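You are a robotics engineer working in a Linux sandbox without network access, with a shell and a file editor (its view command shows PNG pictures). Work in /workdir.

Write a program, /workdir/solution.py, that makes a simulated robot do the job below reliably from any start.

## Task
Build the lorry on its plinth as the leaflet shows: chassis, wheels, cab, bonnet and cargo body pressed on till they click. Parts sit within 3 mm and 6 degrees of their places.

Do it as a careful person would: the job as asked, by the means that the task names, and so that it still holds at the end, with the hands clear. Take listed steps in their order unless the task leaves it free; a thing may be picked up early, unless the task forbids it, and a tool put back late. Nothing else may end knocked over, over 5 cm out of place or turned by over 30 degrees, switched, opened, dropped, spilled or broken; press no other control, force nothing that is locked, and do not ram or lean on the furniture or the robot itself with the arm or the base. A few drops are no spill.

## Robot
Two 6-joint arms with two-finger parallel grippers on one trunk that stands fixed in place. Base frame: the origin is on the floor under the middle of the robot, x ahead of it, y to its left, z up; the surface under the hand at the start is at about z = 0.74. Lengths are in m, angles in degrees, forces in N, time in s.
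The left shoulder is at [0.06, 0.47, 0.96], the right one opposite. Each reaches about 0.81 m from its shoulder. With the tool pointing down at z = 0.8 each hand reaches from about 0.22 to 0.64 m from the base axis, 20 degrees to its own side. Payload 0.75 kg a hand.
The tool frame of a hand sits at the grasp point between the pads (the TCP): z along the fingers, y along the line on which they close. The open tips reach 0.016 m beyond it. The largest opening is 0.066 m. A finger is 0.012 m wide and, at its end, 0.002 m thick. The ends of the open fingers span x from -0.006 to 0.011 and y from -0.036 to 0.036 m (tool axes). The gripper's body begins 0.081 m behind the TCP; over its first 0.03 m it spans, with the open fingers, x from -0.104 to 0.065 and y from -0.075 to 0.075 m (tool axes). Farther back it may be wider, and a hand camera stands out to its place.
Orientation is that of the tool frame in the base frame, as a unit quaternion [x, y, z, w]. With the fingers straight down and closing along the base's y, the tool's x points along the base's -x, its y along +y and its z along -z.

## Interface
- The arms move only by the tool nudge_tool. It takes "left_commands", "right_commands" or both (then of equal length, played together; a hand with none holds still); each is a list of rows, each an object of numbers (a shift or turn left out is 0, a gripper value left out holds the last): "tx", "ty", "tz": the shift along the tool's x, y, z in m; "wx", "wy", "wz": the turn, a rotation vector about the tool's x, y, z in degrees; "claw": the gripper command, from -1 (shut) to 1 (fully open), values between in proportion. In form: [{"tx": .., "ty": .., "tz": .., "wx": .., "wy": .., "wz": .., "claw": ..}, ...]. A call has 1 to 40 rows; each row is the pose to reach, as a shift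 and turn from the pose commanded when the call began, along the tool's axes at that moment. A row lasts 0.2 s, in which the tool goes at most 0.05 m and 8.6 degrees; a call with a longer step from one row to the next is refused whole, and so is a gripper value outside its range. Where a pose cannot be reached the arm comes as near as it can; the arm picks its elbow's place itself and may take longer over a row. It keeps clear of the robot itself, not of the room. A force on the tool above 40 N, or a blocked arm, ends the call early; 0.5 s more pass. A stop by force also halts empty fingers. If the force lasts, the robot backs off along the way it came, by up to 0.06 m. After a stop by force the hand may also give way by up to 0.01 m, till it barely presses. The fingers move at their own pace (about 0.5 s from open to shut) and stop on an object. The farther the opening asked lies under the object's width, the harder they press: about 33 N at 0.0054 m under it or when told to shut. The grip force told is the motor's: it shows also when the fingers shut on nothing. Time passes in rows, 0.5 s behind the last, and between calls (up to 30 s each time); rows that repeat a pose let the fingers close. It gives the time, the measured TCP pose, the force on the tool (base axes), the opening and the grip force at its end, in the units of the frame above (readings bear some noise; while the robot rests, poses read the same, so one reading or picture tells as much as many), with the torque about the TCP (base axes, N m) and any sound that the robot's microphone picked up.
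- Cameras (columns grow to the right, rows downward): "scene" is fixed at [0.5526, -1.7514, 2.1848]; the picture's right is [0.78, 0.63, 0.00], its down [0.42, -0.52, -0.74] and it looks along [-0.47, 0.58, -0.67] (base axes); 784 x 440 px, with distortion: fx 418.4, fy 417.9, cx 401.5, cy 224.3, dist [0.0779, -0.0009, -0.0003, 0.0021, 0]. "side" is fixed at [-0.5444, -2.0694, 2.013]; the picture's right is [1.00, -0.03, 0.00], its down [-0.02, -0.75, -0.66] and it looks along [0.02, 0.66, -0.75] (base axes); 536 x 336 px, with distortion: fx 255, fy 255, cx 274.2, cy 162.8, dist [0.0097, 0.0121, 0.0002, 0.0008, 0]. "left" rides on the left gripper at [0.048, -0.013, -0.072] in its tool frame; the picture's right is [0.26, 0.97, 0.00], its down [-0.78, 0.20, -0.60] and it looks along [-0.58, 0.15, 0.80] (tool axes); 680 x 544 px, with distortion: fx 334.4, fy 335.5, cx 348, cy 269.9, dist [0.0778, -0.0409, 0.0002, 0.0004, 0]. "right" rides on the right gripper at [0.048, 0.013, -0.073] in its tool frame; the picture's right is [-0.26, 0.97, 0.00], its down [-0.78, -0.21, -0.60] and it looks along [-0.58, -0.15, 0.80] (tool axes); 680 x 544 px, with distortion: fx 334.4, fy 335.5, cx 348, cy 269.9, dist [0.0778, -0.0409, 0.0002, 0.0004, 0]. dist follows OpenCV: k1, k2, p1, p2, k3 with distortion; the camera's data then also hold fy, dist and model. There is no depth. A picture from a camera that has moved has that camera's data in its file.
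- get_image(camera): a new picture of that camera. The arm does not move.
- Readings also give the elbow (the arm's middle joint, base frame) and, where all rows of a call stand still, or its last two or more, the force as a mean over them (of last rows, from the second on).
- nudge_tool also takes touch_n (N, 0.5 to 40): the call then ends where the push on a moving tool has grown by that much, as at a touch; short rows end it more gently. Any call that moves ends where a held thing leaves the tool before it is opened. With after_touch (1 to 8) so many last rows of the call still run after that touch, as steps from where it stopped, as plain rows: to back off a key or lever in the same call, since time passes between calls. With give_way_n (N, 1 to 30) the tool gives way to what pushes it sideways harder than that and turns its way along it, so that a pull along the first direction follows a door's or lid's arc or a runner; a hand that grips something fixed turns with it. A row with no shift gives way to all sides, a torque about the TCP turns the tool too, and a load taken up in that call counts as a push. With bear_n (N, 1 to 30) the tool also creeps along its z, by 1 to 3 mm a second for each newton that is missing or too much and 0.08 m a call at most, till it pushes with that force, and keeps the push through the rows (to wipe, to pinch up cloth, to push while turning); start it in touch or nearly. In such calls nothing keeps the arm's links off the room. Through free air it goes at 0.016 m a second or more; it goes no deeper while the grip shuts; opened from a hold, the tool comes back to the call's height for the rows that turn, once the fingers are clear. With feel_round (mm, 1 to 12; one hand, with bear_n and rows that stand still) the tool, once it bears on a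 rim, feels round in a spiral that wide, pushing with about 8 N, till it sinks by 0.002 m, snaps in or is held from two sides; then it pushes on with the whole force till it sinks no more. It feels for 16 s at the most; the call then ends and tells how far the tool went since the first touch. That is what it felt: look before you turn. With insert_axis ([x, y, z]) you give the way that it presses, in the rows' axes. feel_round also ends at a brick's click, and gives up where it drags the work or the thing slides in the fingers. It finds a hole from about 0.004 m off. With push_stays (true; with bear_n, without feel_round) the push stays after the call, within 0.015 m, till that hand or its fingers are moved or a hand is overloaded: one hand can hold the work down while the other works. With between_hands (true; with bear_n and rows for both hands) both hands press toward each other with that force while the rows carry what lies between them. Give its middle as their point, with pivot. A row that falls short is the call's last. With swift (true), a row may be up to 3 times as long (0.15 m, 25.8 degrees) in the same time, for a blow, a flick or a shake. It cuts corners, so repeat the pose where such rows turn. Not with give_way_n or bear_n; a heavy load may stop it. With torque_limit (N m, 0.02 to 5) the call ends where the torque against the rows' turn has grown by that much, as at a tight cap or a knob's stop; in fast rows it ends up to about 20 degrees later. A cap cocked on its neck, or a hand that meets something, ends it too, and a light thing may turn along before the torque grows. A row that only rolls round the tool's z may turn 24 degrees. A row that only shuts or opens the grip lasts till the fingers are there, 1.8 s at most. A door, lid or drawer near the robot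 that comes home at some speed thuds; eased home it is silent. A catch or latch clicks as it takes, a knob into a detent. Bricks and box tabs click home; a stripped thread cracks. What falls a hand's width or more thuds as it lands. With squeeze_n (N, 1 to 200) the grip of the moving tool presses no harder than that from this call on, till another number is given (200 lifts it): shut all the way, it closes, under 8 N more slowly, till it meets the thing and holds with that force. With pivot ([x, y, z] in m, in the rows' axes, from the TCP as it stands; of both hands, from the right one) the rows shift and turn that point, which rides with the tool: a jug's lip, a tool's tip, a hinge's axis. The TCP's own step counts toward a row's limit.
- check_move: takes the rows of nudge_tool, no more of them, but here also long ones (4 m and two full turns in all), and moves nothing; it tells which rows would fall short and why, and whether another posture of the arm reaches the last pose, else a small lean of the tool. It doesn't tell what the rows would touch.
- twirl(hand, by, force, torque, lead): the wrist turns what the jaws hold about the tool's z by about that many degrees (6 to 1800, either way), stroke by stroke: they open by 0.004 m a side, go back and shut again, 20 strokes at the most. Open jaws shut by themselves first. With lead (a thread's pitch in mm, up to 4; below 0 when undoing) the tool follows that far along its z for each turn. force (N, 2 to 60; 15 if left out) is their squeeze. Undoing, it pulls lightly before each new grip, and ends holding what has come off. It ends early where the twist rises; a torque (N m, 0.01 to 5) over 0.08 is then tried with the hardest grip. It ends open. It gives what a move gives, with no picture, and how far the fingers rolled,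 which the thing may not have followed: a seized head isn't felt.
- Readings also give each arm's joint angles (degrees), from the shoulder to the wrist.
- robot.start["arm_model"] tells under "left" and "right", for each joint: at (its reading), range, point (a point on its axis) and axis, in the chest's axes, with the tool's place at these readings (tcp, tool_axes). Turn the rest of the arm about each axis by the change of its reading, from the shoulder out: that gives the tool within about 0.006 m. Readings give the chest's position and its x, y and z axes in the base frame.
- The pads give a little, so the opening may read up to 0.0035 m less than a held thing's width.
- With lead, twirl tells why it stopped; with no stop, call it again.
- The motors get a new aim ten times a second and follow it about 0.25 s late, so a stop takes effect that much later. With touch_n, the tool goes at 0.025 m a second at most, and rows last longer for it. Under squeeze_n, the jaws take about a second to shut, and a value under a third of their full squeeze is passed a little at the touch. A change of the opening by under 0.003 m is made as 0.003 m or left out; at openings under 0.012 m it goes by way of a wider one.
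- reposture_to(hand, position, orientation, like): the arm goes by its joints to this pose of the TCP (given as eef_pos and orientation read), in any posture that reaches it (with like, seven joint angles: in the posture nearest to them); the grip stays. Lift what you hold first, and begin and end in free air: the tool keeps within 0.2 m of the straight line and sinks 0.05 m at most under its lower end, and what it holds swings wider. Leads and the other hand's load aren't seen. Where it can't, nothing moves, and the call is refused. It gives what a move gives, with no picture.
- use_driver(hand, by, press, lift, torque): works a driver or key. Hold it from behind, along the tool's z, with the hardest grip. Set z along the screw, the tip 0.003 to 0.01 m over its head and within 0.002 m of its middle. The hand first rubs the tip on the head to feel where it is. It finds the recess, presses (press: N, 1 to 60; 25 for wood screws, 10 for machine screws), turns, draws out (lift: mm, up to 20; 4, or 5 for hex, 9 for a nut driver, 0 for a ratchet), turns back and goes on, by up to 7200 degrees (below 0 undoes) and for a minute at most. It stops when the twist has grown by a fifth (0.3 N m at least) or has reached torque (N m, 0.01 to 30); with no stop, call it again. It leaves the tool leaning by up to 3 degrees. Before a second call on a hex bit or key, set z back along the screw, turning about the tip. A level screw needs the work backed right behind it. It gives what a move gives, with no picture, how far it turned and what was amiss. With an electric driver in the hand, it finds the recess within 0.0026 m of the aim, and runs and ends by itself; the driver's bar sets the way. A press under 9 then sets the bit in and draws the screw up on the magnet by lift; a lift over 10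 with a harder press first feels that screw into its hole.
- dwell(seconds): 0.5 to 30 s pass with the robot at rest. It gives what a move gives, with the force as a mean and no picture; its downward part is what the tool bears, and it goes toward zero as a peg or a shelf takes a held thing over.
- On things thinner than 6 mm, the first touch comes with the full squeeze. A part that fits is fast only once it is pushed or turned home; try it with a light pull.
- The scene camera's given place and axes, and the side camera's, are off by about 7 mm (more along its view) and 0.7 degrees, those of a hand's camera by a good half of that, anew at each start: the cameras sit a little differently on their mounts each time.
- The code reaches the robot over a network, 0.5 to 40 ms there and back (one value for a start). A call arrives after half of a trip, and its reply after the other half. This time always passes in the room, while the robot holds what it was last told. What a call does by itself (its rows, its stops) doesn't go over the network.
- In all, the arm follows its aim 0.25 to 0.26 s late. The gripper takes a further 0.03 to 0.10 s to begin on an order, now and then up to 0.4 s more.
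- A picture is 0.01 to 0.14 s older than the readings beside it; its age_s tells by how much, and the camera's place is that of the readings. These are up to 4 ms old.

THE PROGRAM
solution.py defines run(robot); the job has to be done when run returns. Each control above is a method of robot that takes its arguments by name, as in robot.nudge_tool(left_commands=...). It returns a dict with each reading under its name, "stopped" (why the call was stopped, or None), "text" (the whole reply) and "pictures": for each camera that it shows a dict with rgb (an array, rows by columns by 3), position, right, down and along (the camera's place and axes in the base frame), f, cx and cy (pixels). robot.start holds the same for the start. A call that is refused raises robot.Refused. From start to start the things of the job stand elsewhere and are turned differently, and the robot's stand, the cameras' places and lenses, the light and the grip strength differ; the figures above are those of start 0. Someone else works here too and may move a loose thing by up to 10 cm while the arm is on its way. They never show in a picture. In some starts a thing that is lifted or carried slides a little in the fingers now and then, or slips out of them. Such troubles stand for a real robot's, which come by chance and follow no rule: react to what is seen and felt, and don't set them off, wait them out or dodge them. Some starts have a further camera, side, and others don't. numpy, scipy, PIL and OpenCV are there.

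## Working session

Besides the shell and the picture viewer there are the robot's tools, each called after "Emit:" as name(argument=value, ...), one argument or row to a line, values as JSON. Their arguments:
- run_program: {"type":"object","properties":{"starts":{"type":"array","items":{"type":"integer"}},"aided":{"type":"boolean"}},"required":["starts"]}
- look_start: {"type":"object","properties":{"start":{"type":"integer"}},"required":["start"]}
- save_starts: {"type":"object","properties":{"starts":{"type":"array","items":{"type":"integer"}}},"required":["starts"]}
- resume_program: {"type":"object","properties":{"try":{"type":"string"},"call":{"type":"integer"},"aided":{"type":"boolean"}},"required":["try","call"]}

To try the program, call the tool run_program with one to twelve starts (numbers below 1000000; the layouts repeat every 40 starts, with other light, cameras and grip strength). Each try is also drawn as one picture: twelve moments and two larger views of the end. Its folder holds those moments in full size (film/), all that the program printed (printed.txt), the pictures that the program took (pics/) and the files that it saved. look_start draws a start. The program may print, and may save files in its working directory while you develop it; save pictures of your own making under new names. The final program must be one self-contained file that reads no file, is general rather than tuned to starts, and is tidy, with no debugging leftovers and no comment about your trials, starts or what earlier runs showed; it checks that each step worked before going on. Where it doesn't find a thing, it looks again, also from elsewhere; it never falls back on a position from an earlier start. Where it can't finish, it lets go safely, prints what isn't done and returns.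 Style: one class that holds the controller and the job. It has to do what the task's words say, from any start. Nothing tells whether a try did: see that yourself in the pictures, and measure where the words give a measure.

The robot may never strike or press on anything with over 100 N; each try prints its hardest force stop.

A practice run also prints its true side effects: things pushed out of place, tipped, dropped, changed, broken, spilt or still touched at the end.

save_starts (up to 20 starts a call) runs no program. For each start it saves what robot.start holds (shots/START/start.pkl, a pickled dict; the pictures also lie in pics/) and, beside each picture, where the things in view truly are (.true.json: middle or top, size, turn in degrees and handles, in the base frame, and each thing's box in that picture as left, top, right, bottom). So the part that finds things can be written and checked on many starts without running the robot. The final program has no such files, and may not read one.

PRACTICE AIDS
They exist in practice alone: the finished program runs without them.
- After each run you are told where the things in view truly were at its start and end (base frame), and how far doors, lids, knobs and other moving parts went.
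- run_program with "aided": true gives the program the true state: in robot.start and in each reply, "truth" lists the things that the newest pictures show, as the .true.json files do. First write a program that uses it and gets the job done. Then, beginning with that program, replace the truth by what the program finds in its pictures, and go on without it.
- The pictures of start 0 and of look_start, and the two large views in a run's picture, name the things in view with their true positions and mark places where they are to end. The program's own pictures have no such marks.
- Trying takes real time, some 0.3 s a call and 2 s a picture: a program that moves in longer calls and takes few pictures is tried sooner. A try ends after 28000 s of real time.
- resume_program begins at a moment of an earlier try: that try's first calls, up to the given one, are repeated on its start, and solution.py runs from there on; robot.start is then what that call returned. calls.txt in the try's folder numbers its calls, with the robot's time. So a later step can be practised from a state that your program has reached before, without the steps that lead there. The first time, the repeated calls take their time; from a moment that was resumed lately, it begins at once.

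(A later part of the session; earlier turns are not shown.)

View /workdir/runs/011_start6/film.png

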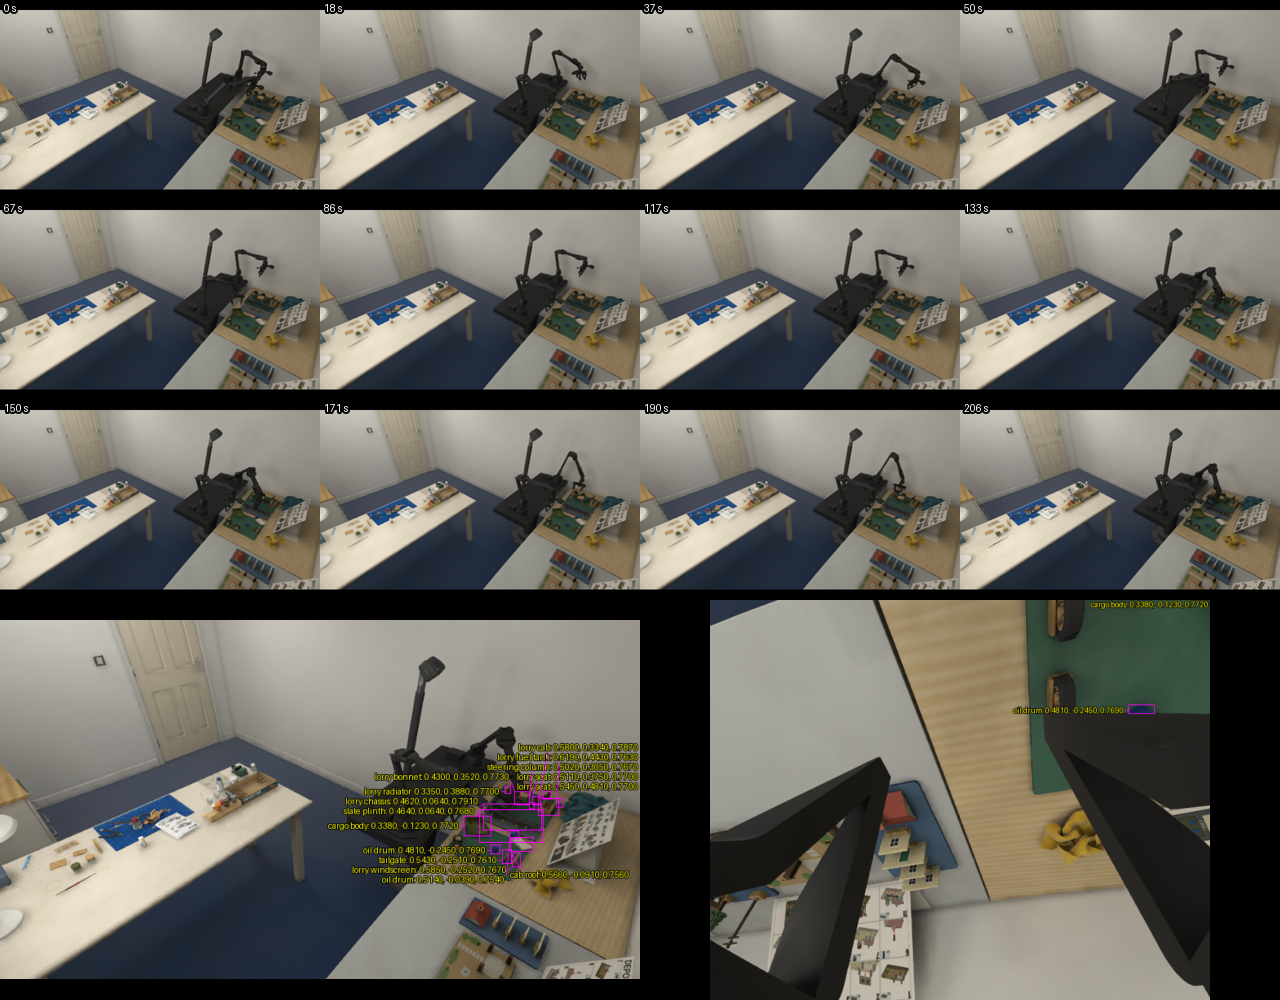

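```bash
cd /workdir && ls && ls dev src runs | head -100 && wc -l src/*.py
```

```text
__pycache__
dev
pics
runs
shots
solution.py
src
start0
dev:
ba.py
base0.py
build.py
cache
cam.py
chk_find.py
chk_plan.py
dry.py
eng.py
fake.py
grip0.py
grip1.py
harness.py
kin.py
m0.py
masks5.pkl
mk.sh
models.py
params.json
replay.py
sheet.py
show.py
state5.pkl
t_job.py
t_survey.py
testA.py
tone_stats.py
truth.py
up.py

runs:
002_start1
004_start0
005_start3
006_start3
007_start5
008_start5
009_start5
010_start11
010_start13
010_start17
010_start20
010_start24
010_start27
010_start28
010_start3
010_start31
010_start36
010_start39
010_start6
011_start28
011_start5
011_start6

src:
a_geo.py
b_parts.py
c_see.py
d_arm.py
e_state.py
f_find.py
g_move.py
h_plan.py
i_job.py
  173 src/a_geo.py
  140 src/b_parts.py
  156 src/c_see.py
  118 src/d_arm.py
  220 src/e_state.py
  170 src/f_find.py
  156 src/g_move.py
  105 src/h_plan.py
  114 src/i_job.py
 1352 total
```

```bash
cd /workdir && cat src/a_geo.py src/b_parts.py
```

```text
from types import SimpleNamespace as Record

import cv2
import numpy as np
from scipy.linalg import block_diag
from scipy.spatial import ConvexHull, cKDTree
from scipy.spatial.transform import Rotation

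X, Y, Z = np.eye(3)
QUARTER_TURNS = Rotation.create_group('O').as_matrix()
DIRECTIONS = np.array([[np.sqrt(1 - h * h) * np.cos(2.4 * k), np.sqrt(1 - h * h) * np.sin(2.4 * k), h]
                       for k, h in enumerate(np.linspace(-0.99, 0.99, 100))])


# ---------------------------------------------------------------- poses (4 x 4, metres)

def unit(v):
    return v / np.maximum(np.linalg.norm(v, axis=-1, keepdims=True), 1e-12)


def turn(axis, degrees):
    return cv2.Rodrigues(unit(np.asarray(axis, float)) * np.radians(degrees))[0]


def pose(position=(0, 0, 0), rotation=np.eye(3)):
    T = np.tile(np.eye(4), np.broadcast_shapes(np.shape(position)[:-1], np.shape(rotation)[:-2]) + (1, 1))
    T[..., :3, :3], T[..., :3, 3] = rotation, position
    return T


def inverse(T):
    return pose(-T[:3, :3].T @ T[:3, 3], T[:3, :3].T)


def apply(T, points):
    return np.asarray(points) @ T[:3, :3].T + T[:3, 3]


def step(v):
    """The pose of a shift and a rotation vector."""
    return pose(v[:3], cv2.Rodrigues(np.array(v[3:6], float))[0])


def gap(A, B):
    """The shift and rotation vector that lead from A to B, in A's axes."""
    T = inverse(A) @ B
    return np.r_[T[:3, 3], Rotation.from_matrix(T[:3, :3]).as_rotvec()]


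def adjoint(T):
    """Carries a small motion given in T's own axes into the axes that T is given in."""
    R, p = T[:3, :3], T[:3, 3]
    return np.block([[R, np.cross(p, R.T).T], [np.zeros((3, 3)), R]])


# ---------------------------------------------------------------- shapes: unions of convex solids (millimetres)

def ring(axis, outline, level):
    return np.insert(np.asarray(outline, float), 'xyz'.index(axis), level, axis=1)


def prism(axis, outline, low, high, paint):
    return ring(axis, outline, low), ring(axis, outline, high), paint


def box(x, y, z, paint):
    return prism('z', [(x[0], y[0]), (x[1], y[0]), (x[1], y[1]), (x[0], y[1])], z[0], z[1], paint)


def rod(axis, at, radius, low, high, paint, tip=None):
    """A cylinder or, with a tip radius, a cone."""
    angles = np.arange(20) * np.pi / 10
    circle = np.c_[np.cos(angles), np.sin(angles)] * 1.006
    return ring(axis, at + circle * radius, low), ring(axis, at + circle * (tip or radius), high), paint


def mirrored(solids, axis='y'):
    flip = 1 - 2 * np.eye(3)['xyz'.index(axis)]
    return solids + [(a * flip, b * flip, paint) for a, b, paint in solids]


def shape(solids, spacing=0.001):
    """Face planes for ray casting and points along all edges."""
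    planes, corners, rows = [], [], []
    for index, (a, b, _) in enumerate(solids):
        a, b, n = a / 1000, b / 1000, len(a)
        a2, b2 = np.roll(a, -1, 0), np.roll(b, -1, 0)
        normals = unit(np.vstack([np.cross(b2 - a, b - a2), np.cross(a, a2).sum(0), np.cross(b, b2).sum(0)]))
        corners.append(np.vstack([a, b]))
        middles = np.vstack([(a + a2 + b + b2) / 4, a.mean(0), b.mean(0)])
        normals *= np.sign(((middles - corners[-1].mean(0)) * normals).sum(1))[:, None]
        planes.append(np.c_[normals, (normals * middles).sum(1)][np.arange(22) % (n + 2)])
        for i in range(n):
            for p, q, other in ((a[i], a2[i], n), (b[i], b2[i], n + 1), (a[i], b[i], (i - 1) % n)):
                length = np.linalg.norm(q - p)
                count = max(1, round(length / spacing))
                along = (np.arange(count)[:, None] + 0.5) / count
                facts = np.r_[unit(q - p), normals[i], normals[other], index, length / count]
                rows.append(np.c_[p + along * (q - p), np.tile(facts, (count, 1))])
    rows, every = np.vstack(rows), np.vstack(corners)
    return Record(planes=np.array(planes), corners=corners, paints=np.array([PAINTS.index(s[2]) for s in solids]),
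                  lows=np.array([c.min(0) for c in corners]), highs=np.array([c.max(0) for c in corners]),
                  low=every.min(0), high=every.max(0), size=np.linalg.norm(np.ptp(every, axis=0)),
                  points=rows[:, :3], tangents=rows[:, 3:6],
                  faces=rows[:, 6:12].reshape(-1, 2, 3), solid=rows[:, 12].astype(int), lengths=rows[:, 13],
                  lottery=np.arange(len(rows)) * 0.6180339887 % 1)


def centre(form):
    return (form.low + form.high) / 2


def cast(items, origin, rays):
    """First hit of each ray among (shape, pose) items: distance, item, paint and normal."""
    n = len(rays)
    hit = Record(t=np.full(n, 9.0), item=np.full(n, -1), paint=np.full(n, -1), normal=np.zeros((n, 3)))
    for index, (form, T) in enumerate(items):
        o, d = (origin - T[:3, 3]) @ T[:3, :3], rays @ T[:3, :3]
        slope = 1 / np.where(np.abs(d) < 1e-9, 1e-9, d)
        t0, t1 = (form.low - o) * slope, (form.high - o) * slope
        enter = np.minimum(t0, t1).max(1)
        some = np.flatnonzero((np.maximum(t0, t1).min(1) > np.maximum(enter, 0)) & (enter < hit.t))
        if not len(some):
            continue
        enter, leave = 0, 9
        for k in range(3):
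            t0, t1 = (np.outer(slope[some, k], side[:, k] - o[k]) for side in (form.lows, form.highs))
            enter, leave = np.maximum(enter, np.minimum(t0, t1)), np.minimum(leave, np.maximum(t0, t1))
        ray, solid = np.nonzero(leave > enter)
        ray, pairs = some[ray], np.arange(len(ray))
        rate = (form.planes[solid, :, :3] @ d[ray, :, None])[..., 0]
        reach = (form.planes[..., 3] - form.planes[..., :3] @ o)[solid] / np.where(rate == 0, 1e-12, rate)
        entries = np.where(rate < 0, reach, -9)
        face = entries.argmax(1)
        t = entries[pairs, face]
        good = np.flatnonzero((t > 0) & (t < np.where(rate < 0, 9, reach).min(1)) & (t < hit.t[ray]))
        good = good[np.argsort(-t[good])]
        ray, solid = ray[good], solid[good]
        hit.t[ray], hit.item[ray], hit.paint[ray] = t[good], index, form.paints[solid]
        hit.normal[ray] = form.planes[solid, face[good], :3] @ T[:3, :3].T
    return hit


def aspects(form, count=150):
    """For each of the DIRECTIONS: points that show on a shape from there, their paints and the area that shows."""
    spread = np.outer(np.arange(1, 1200), [0.7548776662, 0.5698402910]) % 1
    corners, seen = np.vstack(form.corners), []
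    for direction in DIRECTIONS:
        across = np.linalg.svd((corners - centre(form)) @ (np.eye(3) - np.outer(direction, direction)), full_matrices=False)[2][:2]
        flat, eye = (corners - centre(form)) @ across.T, centre(form) + 2 * direction
        rays = unit((flat.min(0) + spread * np.ptp(flat, axis=0)) @ across - 2 * direction)
        hit = cast([(form, np.eye(4))], eye, rays)
        some = np.resize(np.flatnonzero(hit.item == 0), count)
        seen.append((eye + rays[some] * hit.t[some, None], hit.paint[some], (hit.item == 0).mean() * np.ptp(flat, axis=0).prod()))
    points, paints, areas = map(np.array, zip(*seen))
    return Record(points=np.float32(points - centre(form)), paints=paints, areas=areas)


def rests(form, is_round):
    """The turns in which a shape lies on one of its large sides, each with the height of its middle."""
    hull, sides = ConvexHull(np.vstack(form.corners)), [[-Z, 0.0]]
    a, b, c = hull.points[hull.simplices.T]
    areas = np.linalg.norm(np.cross(b - a, c - a), axis=1)
    for k in np.argsort(-areas):
        normal = hull.equations[k, :3]
        same = [side for side in sides if (abs(side[0][2] - normal[2]) < 0.3 if is_round else side[0] @ normal > 0.93)]
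        if same:
            same[0][1] += areas[k]
        else:
            sides.append([normal, areas[k]])
    turns = [Rotation.align_vectors([-Z], [normal])[0].as_matrix() for normal, area in sides
             if area > 0.2 * max(side[1] for side in sides) or normal[2] == -1]
    return [(R, -((hull.points - centre(form)) @ R[2]).min()) for R in turns]


# ---------------------------------------------------------------- the kit (millimetres; x to the lorry's rear, z up)

# Log brightness and two log colour ratios of each paint, and how much light and shade spread them.
PALETTE = dict(
    mat=(4.5, -0.33, -0.02, 0.45, 0.07, 0.08), wood=(5.1, 0.10, -0.31, 0.35, 0.06, 0.08),
    slate=(4.8, -0.04, 0.03, 0.4, 0.06, 0.07), brass=(4.2, 0.21, -1.05, 0.6, 0.12, 0.35),
    steel=(5.1, -0.02, -0.05, 0.6, 0.08, 0.1), black=(4.25, -0.045, 0.0, 0.45, 0.07, 0.08),
    hole=(3.5, -0.08, -0.06, 0.45, 0.15, 0.25), tan=(4.95, 0.16, -0.51, 0.45, 0.07, 0.1),
    floor=(4.35, 0.21, -0.56, 0.45, 0.07, 0.12), glass=(4.8, -0.2, 0.13, 0.45, 0.07, 0.12),
    red=(4.6, 0.83, -0.5, 0.45, 0.2, 0.16), grey=(5.0, -0.07, 0.02, 0.4, 0.06, 0.07),
    iron=(4.55, -0.08, 0.01, 0.45, 0.07, 0.08), leather=(4.3, 0.37, -0.46, 0.45, 0.1, 0.12),
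    olive=(4.35, -0.085, -0.42, 0.45, 0.06, 0.12), blue=(4.5, -0.47, 0.68, 0.5, 0.12, 0.16),
    cream=(5.35, 0.02, -0.14, 0.35, 0.06, 0.08), amber=(4.85, 0.42, -0.73, 0.45, 0.2, 0.28),
    stand=(4.45, 0.16, -0.52, 0.5, 0.08, 0.13), tyre=(3.95, -0.02, -0.01, 0.45, 0.07, 0.08),
    grille=(4.0, -0.05, -0.18, 0.55, 0.14, 0.2), finger=(3.8, 0.0, -0.02, 0.5, 0.07, 0.09))
PAINTS = list(PALETTE)
TONES, SPREADS = np.array(list(PALETTE.values()), np.float32).reshape(-1, 2, 3).transpose(1, 0, 2)


def span(half, middle=0.0):
    return middle - half, middle + half


def peg(at, radius, low, high, paint):
    return [rod('z', at, radius, low, high - 1.5, paint), rod('z', at, radius, high - 1.5, high, paint, radius - 0.8)]


def hole(at, radius, level):
    return rod('z', at, radius, level - 0.02, level + 0.02, 'hole')


def bevelled(a, b, top, bottom=0.01):
    """The outline of a rectangle with its upper and lower corners cut."""
    return [(a[0] + bottom, b[0]), (a[1] - bottom, b[0]), (a[1], b[0] + bottom), (a[1], b[1] - top),
            (a[1] - top, b[1]), (a[0] + top, b[1]), (a[0], b[1] - top), (a[0], b[0] + bottom)]


def mat_solids(side):
    """A parts mat with its wheel cradles and, on the right, the slotted holders."""
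    solids = [prism('z', bevelled(span(165), span(165), 4.7, 4.7), 0, 8, 'mat')]
    for offset in (-1, 1):
        solids += [box(span(21, x), span(1.9, 128.2 * side + 11.7 * offset), (8, 25.4), 'stand') for x in CRADLES]
        solids += [box(span(2.8, x + 5.8 * offset), span(30, -18), (8, 16.7), 'stand') for x in HOLDERS if side < 0]
    return solids


def kit_solids():
    kit = {}
    kit['plinth'] = [box(span(155), span(72), (0, 11.7), 'slate')]
    for x, radius in ((-34.8, 4.7), (40.4, 3.3)):
        kit['plinth'] += [rod('z', (x, 0), 10.7, 11.7, 16.3, 'brass', 8), rod('z', (x, 0), 7.9, 16.3, 48, 'brass')]
        kit['plinth'] += peg((x, 0), radius, 48, 57, 'steel')
    kit['chassis'] = [box((-138.4, 144), span(19.9), (14.2, 24), 'black'),
                      box((-144, -138.4), span(43.7), (14.8, 22.8), 'black'), hole((-33, 0), 5.2, 24), hole((42, 0), 3.7, 24)]
    for x in (-98.1, 87.4):
        kit['chassis'] += [prism('y', bevelled(span(7, x), span(7, 7.6), 3.5, 3.5), -30.3, 30.3, 'black'),
                           rod('y', (x, 7.6), 3.3, -44.2, 44.2, 'steel')]
    for x, y, radius in ((-130.3, 12, 2.8), (-130.3, -12, 2.8), (-106.2, 0, 3.3), (-82.1, 0, 2.3), (-47.9, 0, 3.3),
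                         (-11.9, 0, 2.3), (13.1, 12, 2.8), (13.1, -12, 2.8), (62.1, 0, 3.3), (122.2, 0, 2.3)):
        kit['chassis'].append(rod('z', (x, y), radius, 24, 32, 'black', radius - 0.4))
    kit['wheel'] = [rod('z', (0, 0), 25.9, -6.6, 6.6, 'tyre'), rod('z', (0, 0), 15.2, 9, 9.15, 'tan'), hole((0, 0), 4, -9.1)]
    kit['wheel'] += mirrored([rod('z', (0, 0), 25.9, 6.6, 9.1, 'tyre', 23)], 'z')
    kit['radiator'] = [prism('x', bevelled(span(22), (0, 44.2), 6.1), -6.1, 6.1, 'tan'), rod('z', (0, 0), 2.9, 44, 46.8, 'steel'),
                       box(span(6.12), span(18), (6.6, 37.3), 'grille')]
    kit['engine'] = [box(span(21.9), span(12.9), (0, 24.1), 'iron'), box((-20.1, 7.8), span(9), (24.1, 30.3), 'red'),
                     rod('z', (15.3, 0), 6, 24.1, 35, 'black')]
    kit['cab'] = [box(span(29.9), span(45.9), (0, 8.8), 'tan'), box((-20.9, 26.6), span(43.1), (1, 8.9), 'floor'),
                  box((-30, -20.9), span(46), (0.1, 43.9), 'tan'), box((26.6, 30), span(46), (0.1, 72), 'tan'),
                  box((-27.7, -23.3), span(42.3), (43, 43.92), 'floor'), box((26.58, 30.02), span(22), (50.1, 64.1), 'black'),
                  hole((-18.8, 0), 3.4, 8.9), hole((17, 0), 2.5, 8.9), rod('z', (-11.8, -20.9), 2.4, 8.9, 18, 'black')]
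    kit['cab'] += mirrored([box(span(29), (43.1, 46.05), (0.1, 35.9), 'tan'), box((18.3, 29.9), (38.1, 45.9), (0.1, 71.9), 'tan'),
                            rod('z', (23.6, 40.1), 2.4, 71.9, 79, 'tan'), rod('z', (11.8, 14.8), 2, 8.9, 17.5, 'floor'),
                            rod('z', (11.8, 26.8), 2, 8.9, 17.5, 'floor')])
    kit['bonnet'] = [prism('x', bevelled(span(23.4), (43.7, 50), 6.2), -28.3, 35.3, 'tan')]
    kit['bonnet'] += mirrored([box((-28.3, 35.3), (20.4, 23.4), (0, 43.7), 'tan'), box((-28.2, 35.2), (17, 20.4), (6, 43.7), 'tan'),
                               rod('x', (40, 27.7), 5.2, -21.9, -15, 'black', 3), rod('x', (40, 27.7), 5, -22.2, -21.9, 'steel')])
    for (x0, z0), (x1, z1) in (((-35, 12.2), (-23, 22.2)), ((-23, 22.2), (19.1, 22.2)), ((19.1, 22.2), (35.2, 7.1))):
        kit['bonnet'] += mirrored([prism('y', [(x0, z0), (x1, z1), (x1, z1 - 2.5), (x0, z0 - 2.5)], 23.4, 52.1, 'black')])
    kit['steering'] = [rod('z', (0, 0), 7.4, 0, 3.2, 'black'), rod('z', (0, 0), 4.6, 3.2, 36, 'black')]
    for k in range(12):
        corners = [turn(Z, 30 * (k + j))[:2, 0] * radius for j, radius in ((0, 8), (0, 11.9), (1, 11.9), (1, 8))]
        kit['steering'].append(prism('z', corners, 36, 38.3, 'black'))
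    kit['seat'] = [box(span(12), span(12.7), (0, 9.7), 'black'), prism('y', bevelled(span(12), (9.7, 15.5), 2), -13, 13, 'leather'),
                   prism('y', bevelled((5.1, 12), (13, 44), 1.9), -12.2, 12.2, 'leather')]
    kit['windscreen'] = [box(span(2), span(42), (0, 38), 'tan')] + mirrored([box(span(2.02), (1.7, 37.9), (15, 35.1), 'glass')])
    kit['roof'] = [prism('x', [(-46, 0), (46, 0), (46, 8.2), (42.3, 11.6), (15.1, 13.6), (-15.1, 13.6), (-42.3, 11.6), (-46, 8.2)],
                         -29, 29, 'cream')] + [box((-28.2, -22.2), span(2.9, y), (12.6, 16), 'amber') for y in (-13, 0, 13)]
    kit['tank'] = [box(span(8.6), span(18.9), (0, 10), 'black'), prism('y', bevelled(span(9.9), (9.4, 31), 3.7, 3.7), -28, 28, 'grey')]
    kit['tank'] += mirrored([prism('y', bevelled(span(10.1), (9.2, 31.2), 3.8, 3.8), 15.5, 18.6, 'black')])
    kit['cargo'] = [box(span(60), span(49.9), (12.3, 15.9), 'olive'), box((-60.01, -56.1), span(50.01), (12.3, 48), 'olive'),
                    box(span(48), span(20), (0, 12.3), 'olive')] + peg((20, 0), 3.4, 15.9, 29.2, 'steel')
    kit['cargo'] += mirrored([box(span(59.9), (46.4, 50), (12.3, 40.1), 'olive'), box((49, 51.9), (42.2, 46.4), (15.9, 40), 'olive'),
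                              box((56.7, 59.8), (42.2, 46.4), (15.9, 40), 'olive')] + peg((-35, 22), 3.6, 15.9, 26.1, 'olive'))
    kit['drum'] = [rod('z', (0, 0), 14.2, 0, 42.4, 'blue'), hole((0, 0), 4, 0)]
    kit['tailgate'] = [box(span(2), span(46), (0, 26), 'olive')] + mirrored([box(span(2.02), (27.9, 38.2), (17.4, 23.4), 'red')])
    return kit


CRADLES, HOLDERS = (-118.1, -28), (98.3, 140.3)
ROUND = ('wheel', 'steering', 'drum')
REVERSIBLE = ('radiator', 'windscreen', 'tank', 'tailgate')
CLICKING = ('chassis', 'wheel', 'cab', 'bonnet', 'cargo')

# The leaflet's steps: part, its place on the plinth, its turn about x there, and the depth to which it engages.
STEPS = [('chassis', (-1.7, 0, 33.8), 0, 9),
         ('wheel', (-99.8, 39.8, 41.4), -90, 13.5), ('wheel', (85.7, 39.8, 41.4), -90, 13.5),
         ('wheel', (-99.8, -39.8, 41.4), 90, 13.5), ('wheel', (85.7, -39.8, 41.4), 90, 13.5),
         ('radiator', (-132, 0, 57.8), 0, 8), ('engine', (-95.9, 0, 57.8), 0, 8), ('cab', (-30.7, 0, 57.8), 0, 8),
         ('bonnet', (-96.8, 0, 51.8), 0, 50), ('steering', (-42.5, -20.9, 66.7), 0, 9),
         ('seat', (-18.9, -20.8, 66.7), 0, 9), ('seat', (-18.9, 20.8, 66.7), 0, 9), ('windscreen', (-56.2, 0, 91.8), 0, 10),
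         ('roof', (-30.2, 0, 129.8), 0, 7), ('tank', (11.4, 0, 57.8), 0, 8), ('cargo', (90.4, 0, 57.8), 0, 8),
         ('drum', (55.4, 22, 73.7), 0, 10), ('drum', (55.4, -22, 73.7), 0, 10), ('wheel', (110.4, 0, 82.8), 0, 13),
         ('tailgate', (144.7, 0, 73.7), 0, 24)]
CARRIERS = dict(steering=7, seat=7, windscreen=7, roof=7, drum=15, tailgate=15)
ON_RIGHT_MAT = (3, 4, 12, 13, 15, 16, 17, 18, 19)
FINDING_ORDER = (1, 2, 3, 4, 12, 19, 0, 7, 8, 15, 13, 18, 16, 17, 14, 6, 5, 10, 11, 9)
# The steps whose parts come in a cradle or holder: the place on the mat and the turn about x.
STANDS = {1: ((-118.1, 128.2, 34), -90), 2: ((-28, 128.2, 34), -90), 3: ((-118.1, -128.2, 34), 90),
          4: ((-28, -128.2, 34), 90), 12: ((140.3, -18, 8), 0), 19: ((98.3, -18, 8), 0)}

# Where each part can be pinched: the point between the fingertips, the closing axis, the width and a cost.
PINCHES = dict(
    chassis=[((x, 0, 18), Y, 39.8, abs(x + 4) / 20) for x in (-24, -4, 16)],
    wheel=[((0, 0, z), Y, 51.8, z / 4) for z in (0, 2)],
    radiator=[((0, 0, 30), X, 12.2, 0), ((0, 0, 28), Y, 44, 0.3)],
    engine=[((0, 0, 15), Y, 25.8, 0), ((0, 0, 15), X, 43.8, 0.3)],
    cab=[((0, 0, 35), X, 60, 0), ((-25.5, 0, 34), X, 9.1, 0.6), ((28.3, 0, 62), X, 3.4, 1.5),
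         ((-2, 44.5, 28), Y, 3, 1.5), ((-2, -44.5, 28), Y, 3, 1.5), ((0, 32, 34), X, 60, 2), ((0, -32, 34), X, 60, 2)],
    bonnet=[((4, 0, 35), Y, 46.8, 0)],
    steering=[((0, 0, 35.5), Y, 23.5, 0), ((0, 0, 20), Y, 9.2, 1)],
    seat=[((7.5, 0, 38), Y, 24.4, 0), ((5.5, 0, 39), Y, 24.4, 0.4), ((0, 0, 9), Y, 26, 0.5), ((8.5, 0, 33), X, 6.9, 0.5), ((0, 0, 7), X, 24, 0.5)],
    windscreen=[((0, y, 29), X, 4, abs(y) / 40) for y in (-24, 0, 24)],
    roof=[((0, y, 6.5), X, 58, abs(y) / 30) for y in (-20, 0, 20)],
    tank=[((x, 0, 21), Y, 56, abs(x) / 10) for x in (-3, 0, 3)] + [((0, 0, 21), X, 19.8, 0)],
    cargo=[((-58, y, 37), X, 3.9, 0.2 + abs(y) / 40) for y in (-20, 0, 20)]
    + [((x, y, 29), Y, 3.6, abs(x) / 40) for x in (-25, 0, 25) for y in (-48.2, 48.2)],
    drum=[((0, 0, 30), Y, 28.4, 0), ((0, 0, 21), Y, 28.4, 0.3)],
    tailgate=[((0, y, 19), X, 4, abs(y) / 40) for y in (-20, 0, 20)])
```

```bash
cd /workdir && cat src/c_see.py src/d_arm.py
```

```text
# ---------------------------------------------------------------- pictures

def tones(rgb):
    """Log brightness and two log colour ratios."""
    return np.log(np.asarray(rgb, np.float32) + 8) @ np.float32([[1 / 3, 1, -0.5], [1 / 3, -1, -0.5], [1 / 3, 0, 1]])


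def develop(picture):
    """A picture freed of lens distortion, with its gradients and tones."""
    K = np.array([[picture['f'], 0, picture['cx']], [0, picture['fy'], picture['cy']], [0, 0, 1.0]])
    size = picture['rgb'].shape[1::-1]
    maps = cv2.initUndistortRectifyMap(K, np.array(picture['dist'], float), None, K, size, cv2.CV_32FC1)
    rgb = cv2.remap(picture['rgb'].astype(np.float32), *maps, cv2.INTER_CUBIC, borderMode=cv2.BORDER_REPLICATE)
    rgb = cv2.GaussianBlur(np.maximum(rgb, 0), (0, 0), 0.6)
    opponent = rgb @ np.float32([[1 / 3, 1.2, -0.5], [1 / 3, -1.2, -0.5], [1 / 3, 0, 1]])
    inside = (maps[0] > 3) & (maps[0] < size[0] - 4) & (maps[1] > 3) & (maps[1] < size[1] - 4)
    return Record(rgb=rgb, tones=tones(rgb), focal=K.diagonal()[:2], centre=K[:2, 2], size=size, usable=inside,
                  dx=cv2.Sobel(opponent, -1, 1, 0, scale=1 / 8), dy=cv2.Sobel(opponent, -1, 0, 1, scale=1 / 8),
                  cast=np.zeros(3, np.float32))


def pixels(view, points):
    """Where points given in the camera's axes show."""
    return points[..., :2] / np.maximum(points[..., 2:], 1e-4) * view.focal + view.centre


def sight(view, uv):
    return unit(np.concatenate([(uv - view.centre) / view.focal, np.ones(uv.shape[:-1] + (1,))], -1))


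def pixel_grid(low, high, pitch):
    return np.stack(np.meshgrid(*[np.arange(a, b, pitch, float) for a, b in zip(low, high)]), -1).reshape(-1, 2)


def usable(view, uv):
    u, v = np.clip(np.rint(uv[..., 0]), 0, view.size[0] - 1), np.clip(np.rint(uv[..., 1]), 0, view.size[1] - 1)
    return view.usable[v.astype(int), u.astype(int)]


def sample(image, uv):
    grid = uv.reshape(len(uv), -1, 2).astype(np.float32)
    return cv2.remap(image, grid, None, cv2.INTER_LINEAR, borderMode=cv2.BORDER_REPLICATE).reshape(uv.shape[:-1] + (-1,))


def outline(view, items, chosen, pitch=4.0):
    """Points on the visible edges of the chosen items, all posed in the camera's axes, and the paints beside them."""
    found = []
    for index in chosen:
        form, T = items[index]
        eye = form.points + T[:3, 3] @ T[:3, :3]
        facing = (form.faces @ eye[..., None])[..., 0] < 0
        sharp = (form.faces[:, 0] * form.faces[:, 1]).sum(1) < 0.88
        k = np.flatnonzero((facing[:, 0] != facing[:, 1]) | facing[:, 0] & sharp)
        points = apply(T, form.points[k])
        uv = pixels(view, points)
        along = pixels(view, points + form.tangents[k] @ T[:3, :3].T * form.lengths[k, None]) - uv
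        keep = (points[:, 2] > 0.02) & usable(view, uv) & (form.lottery[k] * pitch < np.linalg.norm(along, axis=1))
        found.append((np.full(keep.sum(), index), k[keep], points[keep], uv[keep], unit(along[keep, ::-1] * [1, -1])))
    item, k, points, uv, normal = map(np.concatenate, zip(*found))
    hit = cast(items, np.zeros(3), sight(view, np.concatenate([uv, uv - 1.4 * normal, uv + 1.4 * normal])))
    t, paint, facet = hit.t.reshape(3, -1), hit.paint.reshape(3, -1)[1:], hit.normal.reshape(3, -1, 3)[1:]
    distance = np.linalg.norm(points, axis=1)
    differs = (paint[0] != paint[1]) | ((facet[0] * facet[1]).sum(1) < 0.85) | (np.abs(t[1] - t[2]) > 0.008)
    own = hit.item.reshape(3, -1)[1:] == item
    keep = (t[0] > distance - 0.0004) & differs & own.any(0) & ~((t[1:] < distance - 0.004) & (~own | (t[1:] < distance - 0.03))).any(0)
    return Record(item=item[keep], index=k[keep], points=points[keep], uv=uv[keep], normal=normal[keep],
                  paint=paint.T[keep], own=own.T[keep])


def likeness(view, seen, paint):
    """How well tones seen fit a paint, from 0 to 1; paint -1 stands for anything."""
    error = (seen - view.cast - TONES[paint]) / SPREADS[paint]
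    return np.where(paint < 0, 0.5, (1 + (error * error).sum(-1) / 6) ** -3)


def edge_candidates(view, edges, reach):
    """For each edge point the best few picture edges along its normal: their offsets and merits."""
    offsets = np.arange(-reach - 1, reach + 1.1)
    normal, tangent = edges.normal[:, None], edges.normal[:, None, ::-1] * [1, -1]
    line = edges.uv[:, None] + offsets[:, None] * normal
    dx, dy = (sum(sample(g, line + s * tangent) for s in (-1.3, 0, 1.3)) / 3 for g in (view.dx, view.dy))
    across = np.linalg.norm(dx * normal[..., :1] + dy * normal[..., 1:], axis=2)
    along = np.linalg.norm(dx * tangent[..., :1] + dy * tangent[..., 1:], axis=2)
    before, here, after = across[:, :-2], across[:, 1:-1], across[:, 2:]
    where = offsets[1:-1] + 0.5 * (before - after) / np.minimum(before - 2 * here + after, -1e-6)
    line = line[:, 1:-1]
    merit = (here > before) * (here >= after) * usable(view, line) * here ** 2 / (here ** 2 + 5 + 12 * along[:, 1:-1] ** 2)
    for side in (0, 1):
        seen = sample(view.tones, line + (4 * side - 2) * normal)
        merit = merit * (0.15 + 0.85 * likeness(view, seen, edges.paint[:, side, None]))
    best = np.argsort(-merit, axis=1)[:, :2 + reach // 4]
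    return np.clip(np.take_along_axis(where, best, 1), -99, 99), np.take_along_axis(merit, best, 1)


def edge_rates(view, edges):
    """How far each edge point moves along its normal, in pixels, for a small motion in the camera's axes."""
    n, p = edges.normal * view.focal, edges.points
    pull = np.c_[n, -(n * p[:, :2]).sum(1) / p[:, 2]] / p[:, 2:]
    return np.c_[pull, np.cross(p, pull)]


def assign(offsets, merits, expected, blur):
    """Soft choice among the candidates: the offset to aim at and the trust in it."""
    weights = merits * np.exp(-0.5 * ((offsets - expected[:, None]) / np.reshape(blur, (-1, 1))) ** 2)
    total = weights.sum(1)
    return (weights * offsets).sum(1) / (total + 1e-12), total / (total + 0.08)


def plausibility(view, paint, strictness=1.0):
    """The log likelihood of a paint at every other pixel."""
    error = (view.tones[::2, ::2].reshape(-1, 3) - view.cast - TONES[paint]) / SPREADS[paint] * np.float32([1, strictness, strictness])
    return -3 * np.log1p((error * error).sum(-1) / 6)


def evidence(view, form):
    """For a shape's paints, maps of how much better they explain the picture than the known backdrop does."""
    maps = np.zeros((len(PAINTS),) + view.usable[::2, ::2].shape, np.float32)
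    for paint in set(form.paints):
        maps[paint] = (np.clip(plausibility(view, paint) - view.backdrop, -3, 2) * view.open).reshape(maps.shape[1:])
    return maps * view.usable[::2, ::2]


def support(view, maps, camera, form, middles, turns, count=None):
    """The evidence, in pixels, that a shape has its middle at each of many points with the given turns."""
    eyes = np.einsum('hi,hij->hj', camera[:3, 3] - middles, turns)
    aspect = (eyes @ DIRECTIONS.T).argmax(1)
    points = form.aspects.points[aspect, :count] @ np.float32(np.swapaxes(turns, 1, 2) @ camera[:3, :3])
    points += np.float32(apply(inverse(camera), middles))[:, None]
    u, v = (np.clip(points[..., k] / np.maximum(points[..., 2], 0.01) * np.float32(view.focal[k] / 2) + np.float32(view.centre[k] / 2 + 0.5),
                    0, maps.shape[2 - k] - 1).astype(int) for k in (0, 1))
    return maps[form.aspects.paints[aspect, :count], v, u].mean(1) * form.aspects.areas[aspect] * view.focal.prod() / (eyes ** 2).sum(1)


def coverage(view, maps, form, T):
    """The evidence, in pixels, for a shape posed in the camera's axes."""
    uv = pixels(view, apply(T, np.vstack(form.corners))) / 2
    low, high = (np.clip(corner, 0, maps.shape[:0:-1]).astype(int) for corner in (uv.min(0), uv.max(0) + 1))
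    pitch = 1 + int(max(high - low) / 100)
    grid = pixel_grid(low, high, pitch).astype(int)
    paint = cast([(form, T)], np.zeros(3), sight(view, 2 * grid)).paint
    return 4 * pitch ** 2 * maps[paint, grid[:, 1], grid[:, 0]][paint >= 0].sum()


def distinct(kind, size, middles, turns, count):
    """The indices of the first few poses that differ clearly from those before them."""
    axes = turns[:, :, 2] if kind in ROUND else turns.reshape(-1, 9) / np.sqrt(2)
    kept, left = [], np.arange(len(middles))
    while len(left) and len(kept) < count:
        kept.append(left[0])
        apart = np.linalg.norm(axes[left] - axes[left[0]], axis=1)
        if kind in REVERSIBLE:
            apart = np.minimum(apart, np.linalg.norm(axes[left] - axes[left[0]] * np.tile([-1, -1, 1], 3), axis=1))
        left = left[(apart > 0.6) | (np.linalg.norm(middles[left] - middles[left[0]], axis=1) > 0.015 + 0.15 * size)]
    return kept


# ---------------------------------------------------------------- the arm (side 1 is the left one; degrees)

TABLE = 0.74
UPPER_ARM, FOREARM, HAND, CRANK = 0.30594, 0.3, 0.1997, 11.31
JOINT_LOW, JOINT_HIGH = np.array([-100, -95, 22, -140, 9, -170]), np.array([120, 68, 165, 140, 122, 170])
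FULL_OPENING = 0.066
PINCH_POINT = np.array([0.0036, 0, 0.012])


def about(axis, degrees):
    """Turns about a unit axis by any array of angles."""
    K, angles = np.cross(np.eye(3), axis), np.radians(degrees)[..., None, None]
    return np.eye(3) + np.sin(angles) * K + (1 - np.cos(angles)) * (K @ K)


def forward(side, q):
    """The tool pose for one or many sets of joint angles, with each joint's axis and a point on it."""
    q = np.asarray(q, float)
    waist = about(Z, -side * q[..., 0])
    fore = waist @ about(Y, q[..., 1] + q[..., 2])
    rolled = fore @ about(Z, -side * q[..., 3])
    tool = np.tile(np.eye(4), q.shape[:-1] + (1, 1))
    tool[..., :3, :3] = rolled @ about(Y, q[..., 4]) @ about(Z, -side * q[..., 5])
    shoulder = np.zeros(q.shape[:-1] + (3,)) + [0.06, 0.47 * side, 0.96]
    elbow = shoulder + (waist @ about(Y, q[..., 1] + CRANK))[..., 2] * UPPER_ARM
    wrist = elbow + fore[..., 2] * FOREARM
    tool[..., :3, 3] = wrist + tool[..., :3, 2] * HAND
    axes = [-side * waist[..., 2], waist[..., 1], waist[..., 1], -side * fore[..., 2], rolled[..., 1], -side * tool[..., :3, 2]]
    return Record(tool=tool, axes=np.stack(axes, -2), points=np.stack([shoulder, shoulder, elbow, wrist, wrist, wrist], -2))


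def joints_for(side, T):
    """Joint angles for one or many tool poses; out of reach, the elbow comes out straight."""
    wrist = T[..., :3, 3] - T[..., :3, 2] * HAND - [0.06, 0.47 * side, 0.96]
    cosine = ((wrist ** 2).sum(-1) - UPPER_ARM ** 2 - FOREARM ** 2) / (2 * UPPER_ARM * FOREARM)
    bend = np.arccos(np.clip(cosine, -1, 1))
    waist = np.degrees(np.arctan2(wrist[..., 1], wrist[..., 0]))
    lift = np.degrees(np.arctan2(np.hypot(wrist[..., 0], wrist[..., 1]), wrist[..., 2])
                      - np.arctan2(FOREARM * np.sin(bend), UPPER_ARM + FOREARM * np.cos(bend)))
    M = np.swapaxes(about(Z, waist) @ about(Y, lift + np.degrees(bend)), -1, -2) @ T[..., :3, :3]
    roll, pitch, spin = np.degrees([np.arctan2(M[..., 1, 2], M[..., 0, 2]), np.arccos(np.clip(M[..., 2, 2], -1, 1)),
                                    np.arctan2(M[..., 2, 1], -M[..., 2, 0])])
    return np.stack([-side * waist, lift - CRANK, np.degrees(bend) + CRANK, -side * roll, pitch, -side * spin], -1)


def joint_room(q):
    return np.minimum(q - JOINT_LOW, JOINT_HIGH - q).min(-1)


def gravity_load(side, q):
    """The weight of the arm as a torque on each joint, per unit of the tool's reach."""
    chain = forward(side, q)
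    masses = np.stack([chain.points[..., 2, :], chain.points[..., 3, :], chain.tool[..., :3, 3]], -2)
    carried = np.array([[0, 0, 0], [1.5, 1.2, 0.6], [0, 1.2, 0.6], [0, 0, 3], [0, 0, 3], [0, 0, 0]])
    levers = carried @ masses - carried.sum(1)[:, None] * chain.points
    return (np.cross(levers, -Z) * chain.axes).sum(-1)


def opening_for(width, play):
    return float(np.clip(width + 2 * play, 0.013, FULL_OPENING))


def camera_mount(side):
    u, _, v = np.linalg.svd(np.array([[0.257 * side, 0.9665, 0], [-0.775, 0.206 * side, -0.597], [-0.577, 0.153 * side, 0.802]]).T)
    return pose((0.0477, -0.0125 * side, -0.0725), u @ v)


def finger_solids():
    """One finger, with y counted outward from its tip's inner face."""
    cuts = [((-1.4, 8.6), (-0.1, 1.9), 15.7), ((-19.1, 17.9), (5, 23.3), -32), ((-26, 24.5), (6.5, 26), -41),
            ((-27, 27.5), (7, 26.5), -48), ((-24, 23), (7.5, 26.5), -55), ((-24, 23), (7.5, 26.5), -78)]
    rings = [box(x, y, (z, z), 'finger')[0] for x, y, z in cuts]
    return [(a, b, 'finger') for a, b in zip(rings, rings[1:])]


def hand_solids():
    """Rail, motor, housing, camera and wrist."""
    return [box((-27, 25), span(78), (-101, -77), 'finger'), box((-40, 20), span(22), (-135, -101), 'finger'),
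            box((-112, -40), span(23), (-138, -95), 'finger'), box((36, 68), span(26), (-93, -77), 'finger'),
            box((50, 68), span(26), (-77, -62), 'finger'), box(span(38), span(38), (-215, -135), 'finger')]


def skin(solids, spacing):
    """Points all over the faces of four-sided solids, in metres."""
    points = []
    for a, b, _ in solids:
        sizes = [max(np.linalg.norm(r[j] - r[0]) for r in (a, b)) for j in (1, 3)] + [np.linalg.norm(b[0] - a[0])]
        grid = np.stack(np.meshgrid(*[np.linspace(0, 1, int(size / spacing) + 2) for size in sizes]), -1).reshape(-1, 3)
        u, v, w = grid[(grid % 1 == 0).any(1)].T[..., None]
        low, high = (r[0] + u * (r[1] - r[0]) + v * (r[3] - r[0]) for r in (a, b))
        points.append(low + w * (high - low))
    points = np.vstack(points) / 1000
    return points[cKDTree(points).indices]


def clearance(items, poses, points, radii, limit):
    """For balls that take each of many poses, the least gap to the (shape, pose) items, up to limit."""
    least, count = np.full(len(poses), limit), -(-len(points) // 40)
    picks = np.resize(np.arange(len(points)), (count, min(40, len(points))))
    points, radii = points[picks], np.broadcast_to(radii, len(points))[picks]
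    middles = (points.min(1) + points.max(1)) / 2
    reaches = (np.linalg.norm(points - middles[:, None], axis=2) + radii).max(1)[:, None] + limit
    for form, T in items:
        relative = inverse(T) @ poses
        local = middles @ np.swapaxes(relative[:, :3, :3], 1, 2) + relative[:, None, :3, 3]
        k, group = np.nonzero(((local + reaches > form.low) & (local - reaches < form.high)).all(2) & (least[:, None] > -0.01))
        if not len(k):
            continue
        local = (points[group] @ np.swapaxes(relative[k, :3, :3], 1, 2) + relative[k, None, :3, 3]).reshape(-1, 3)
        k, radius = np.repeat(k, picks.shape[1]), radii[group].ravel()
        near = ((local > form.low - limit - radii.max()) & (local < form.high + limit + radii.max())).all(1)
        k, radius, local = k[near], radius[near], local[near]
        for planes, low, high in zip(form.planes, form.lows, form.highs) if len(k) else ():
            near = ((local > low - limit - radius.max()) & (local < high + limit + radius.max())).all(1)
            np.minimum.at(least, k[near], (local[near] @ planes[:, :3].T - planes[:, 3]).max(1) - radius[near])
    return least
```

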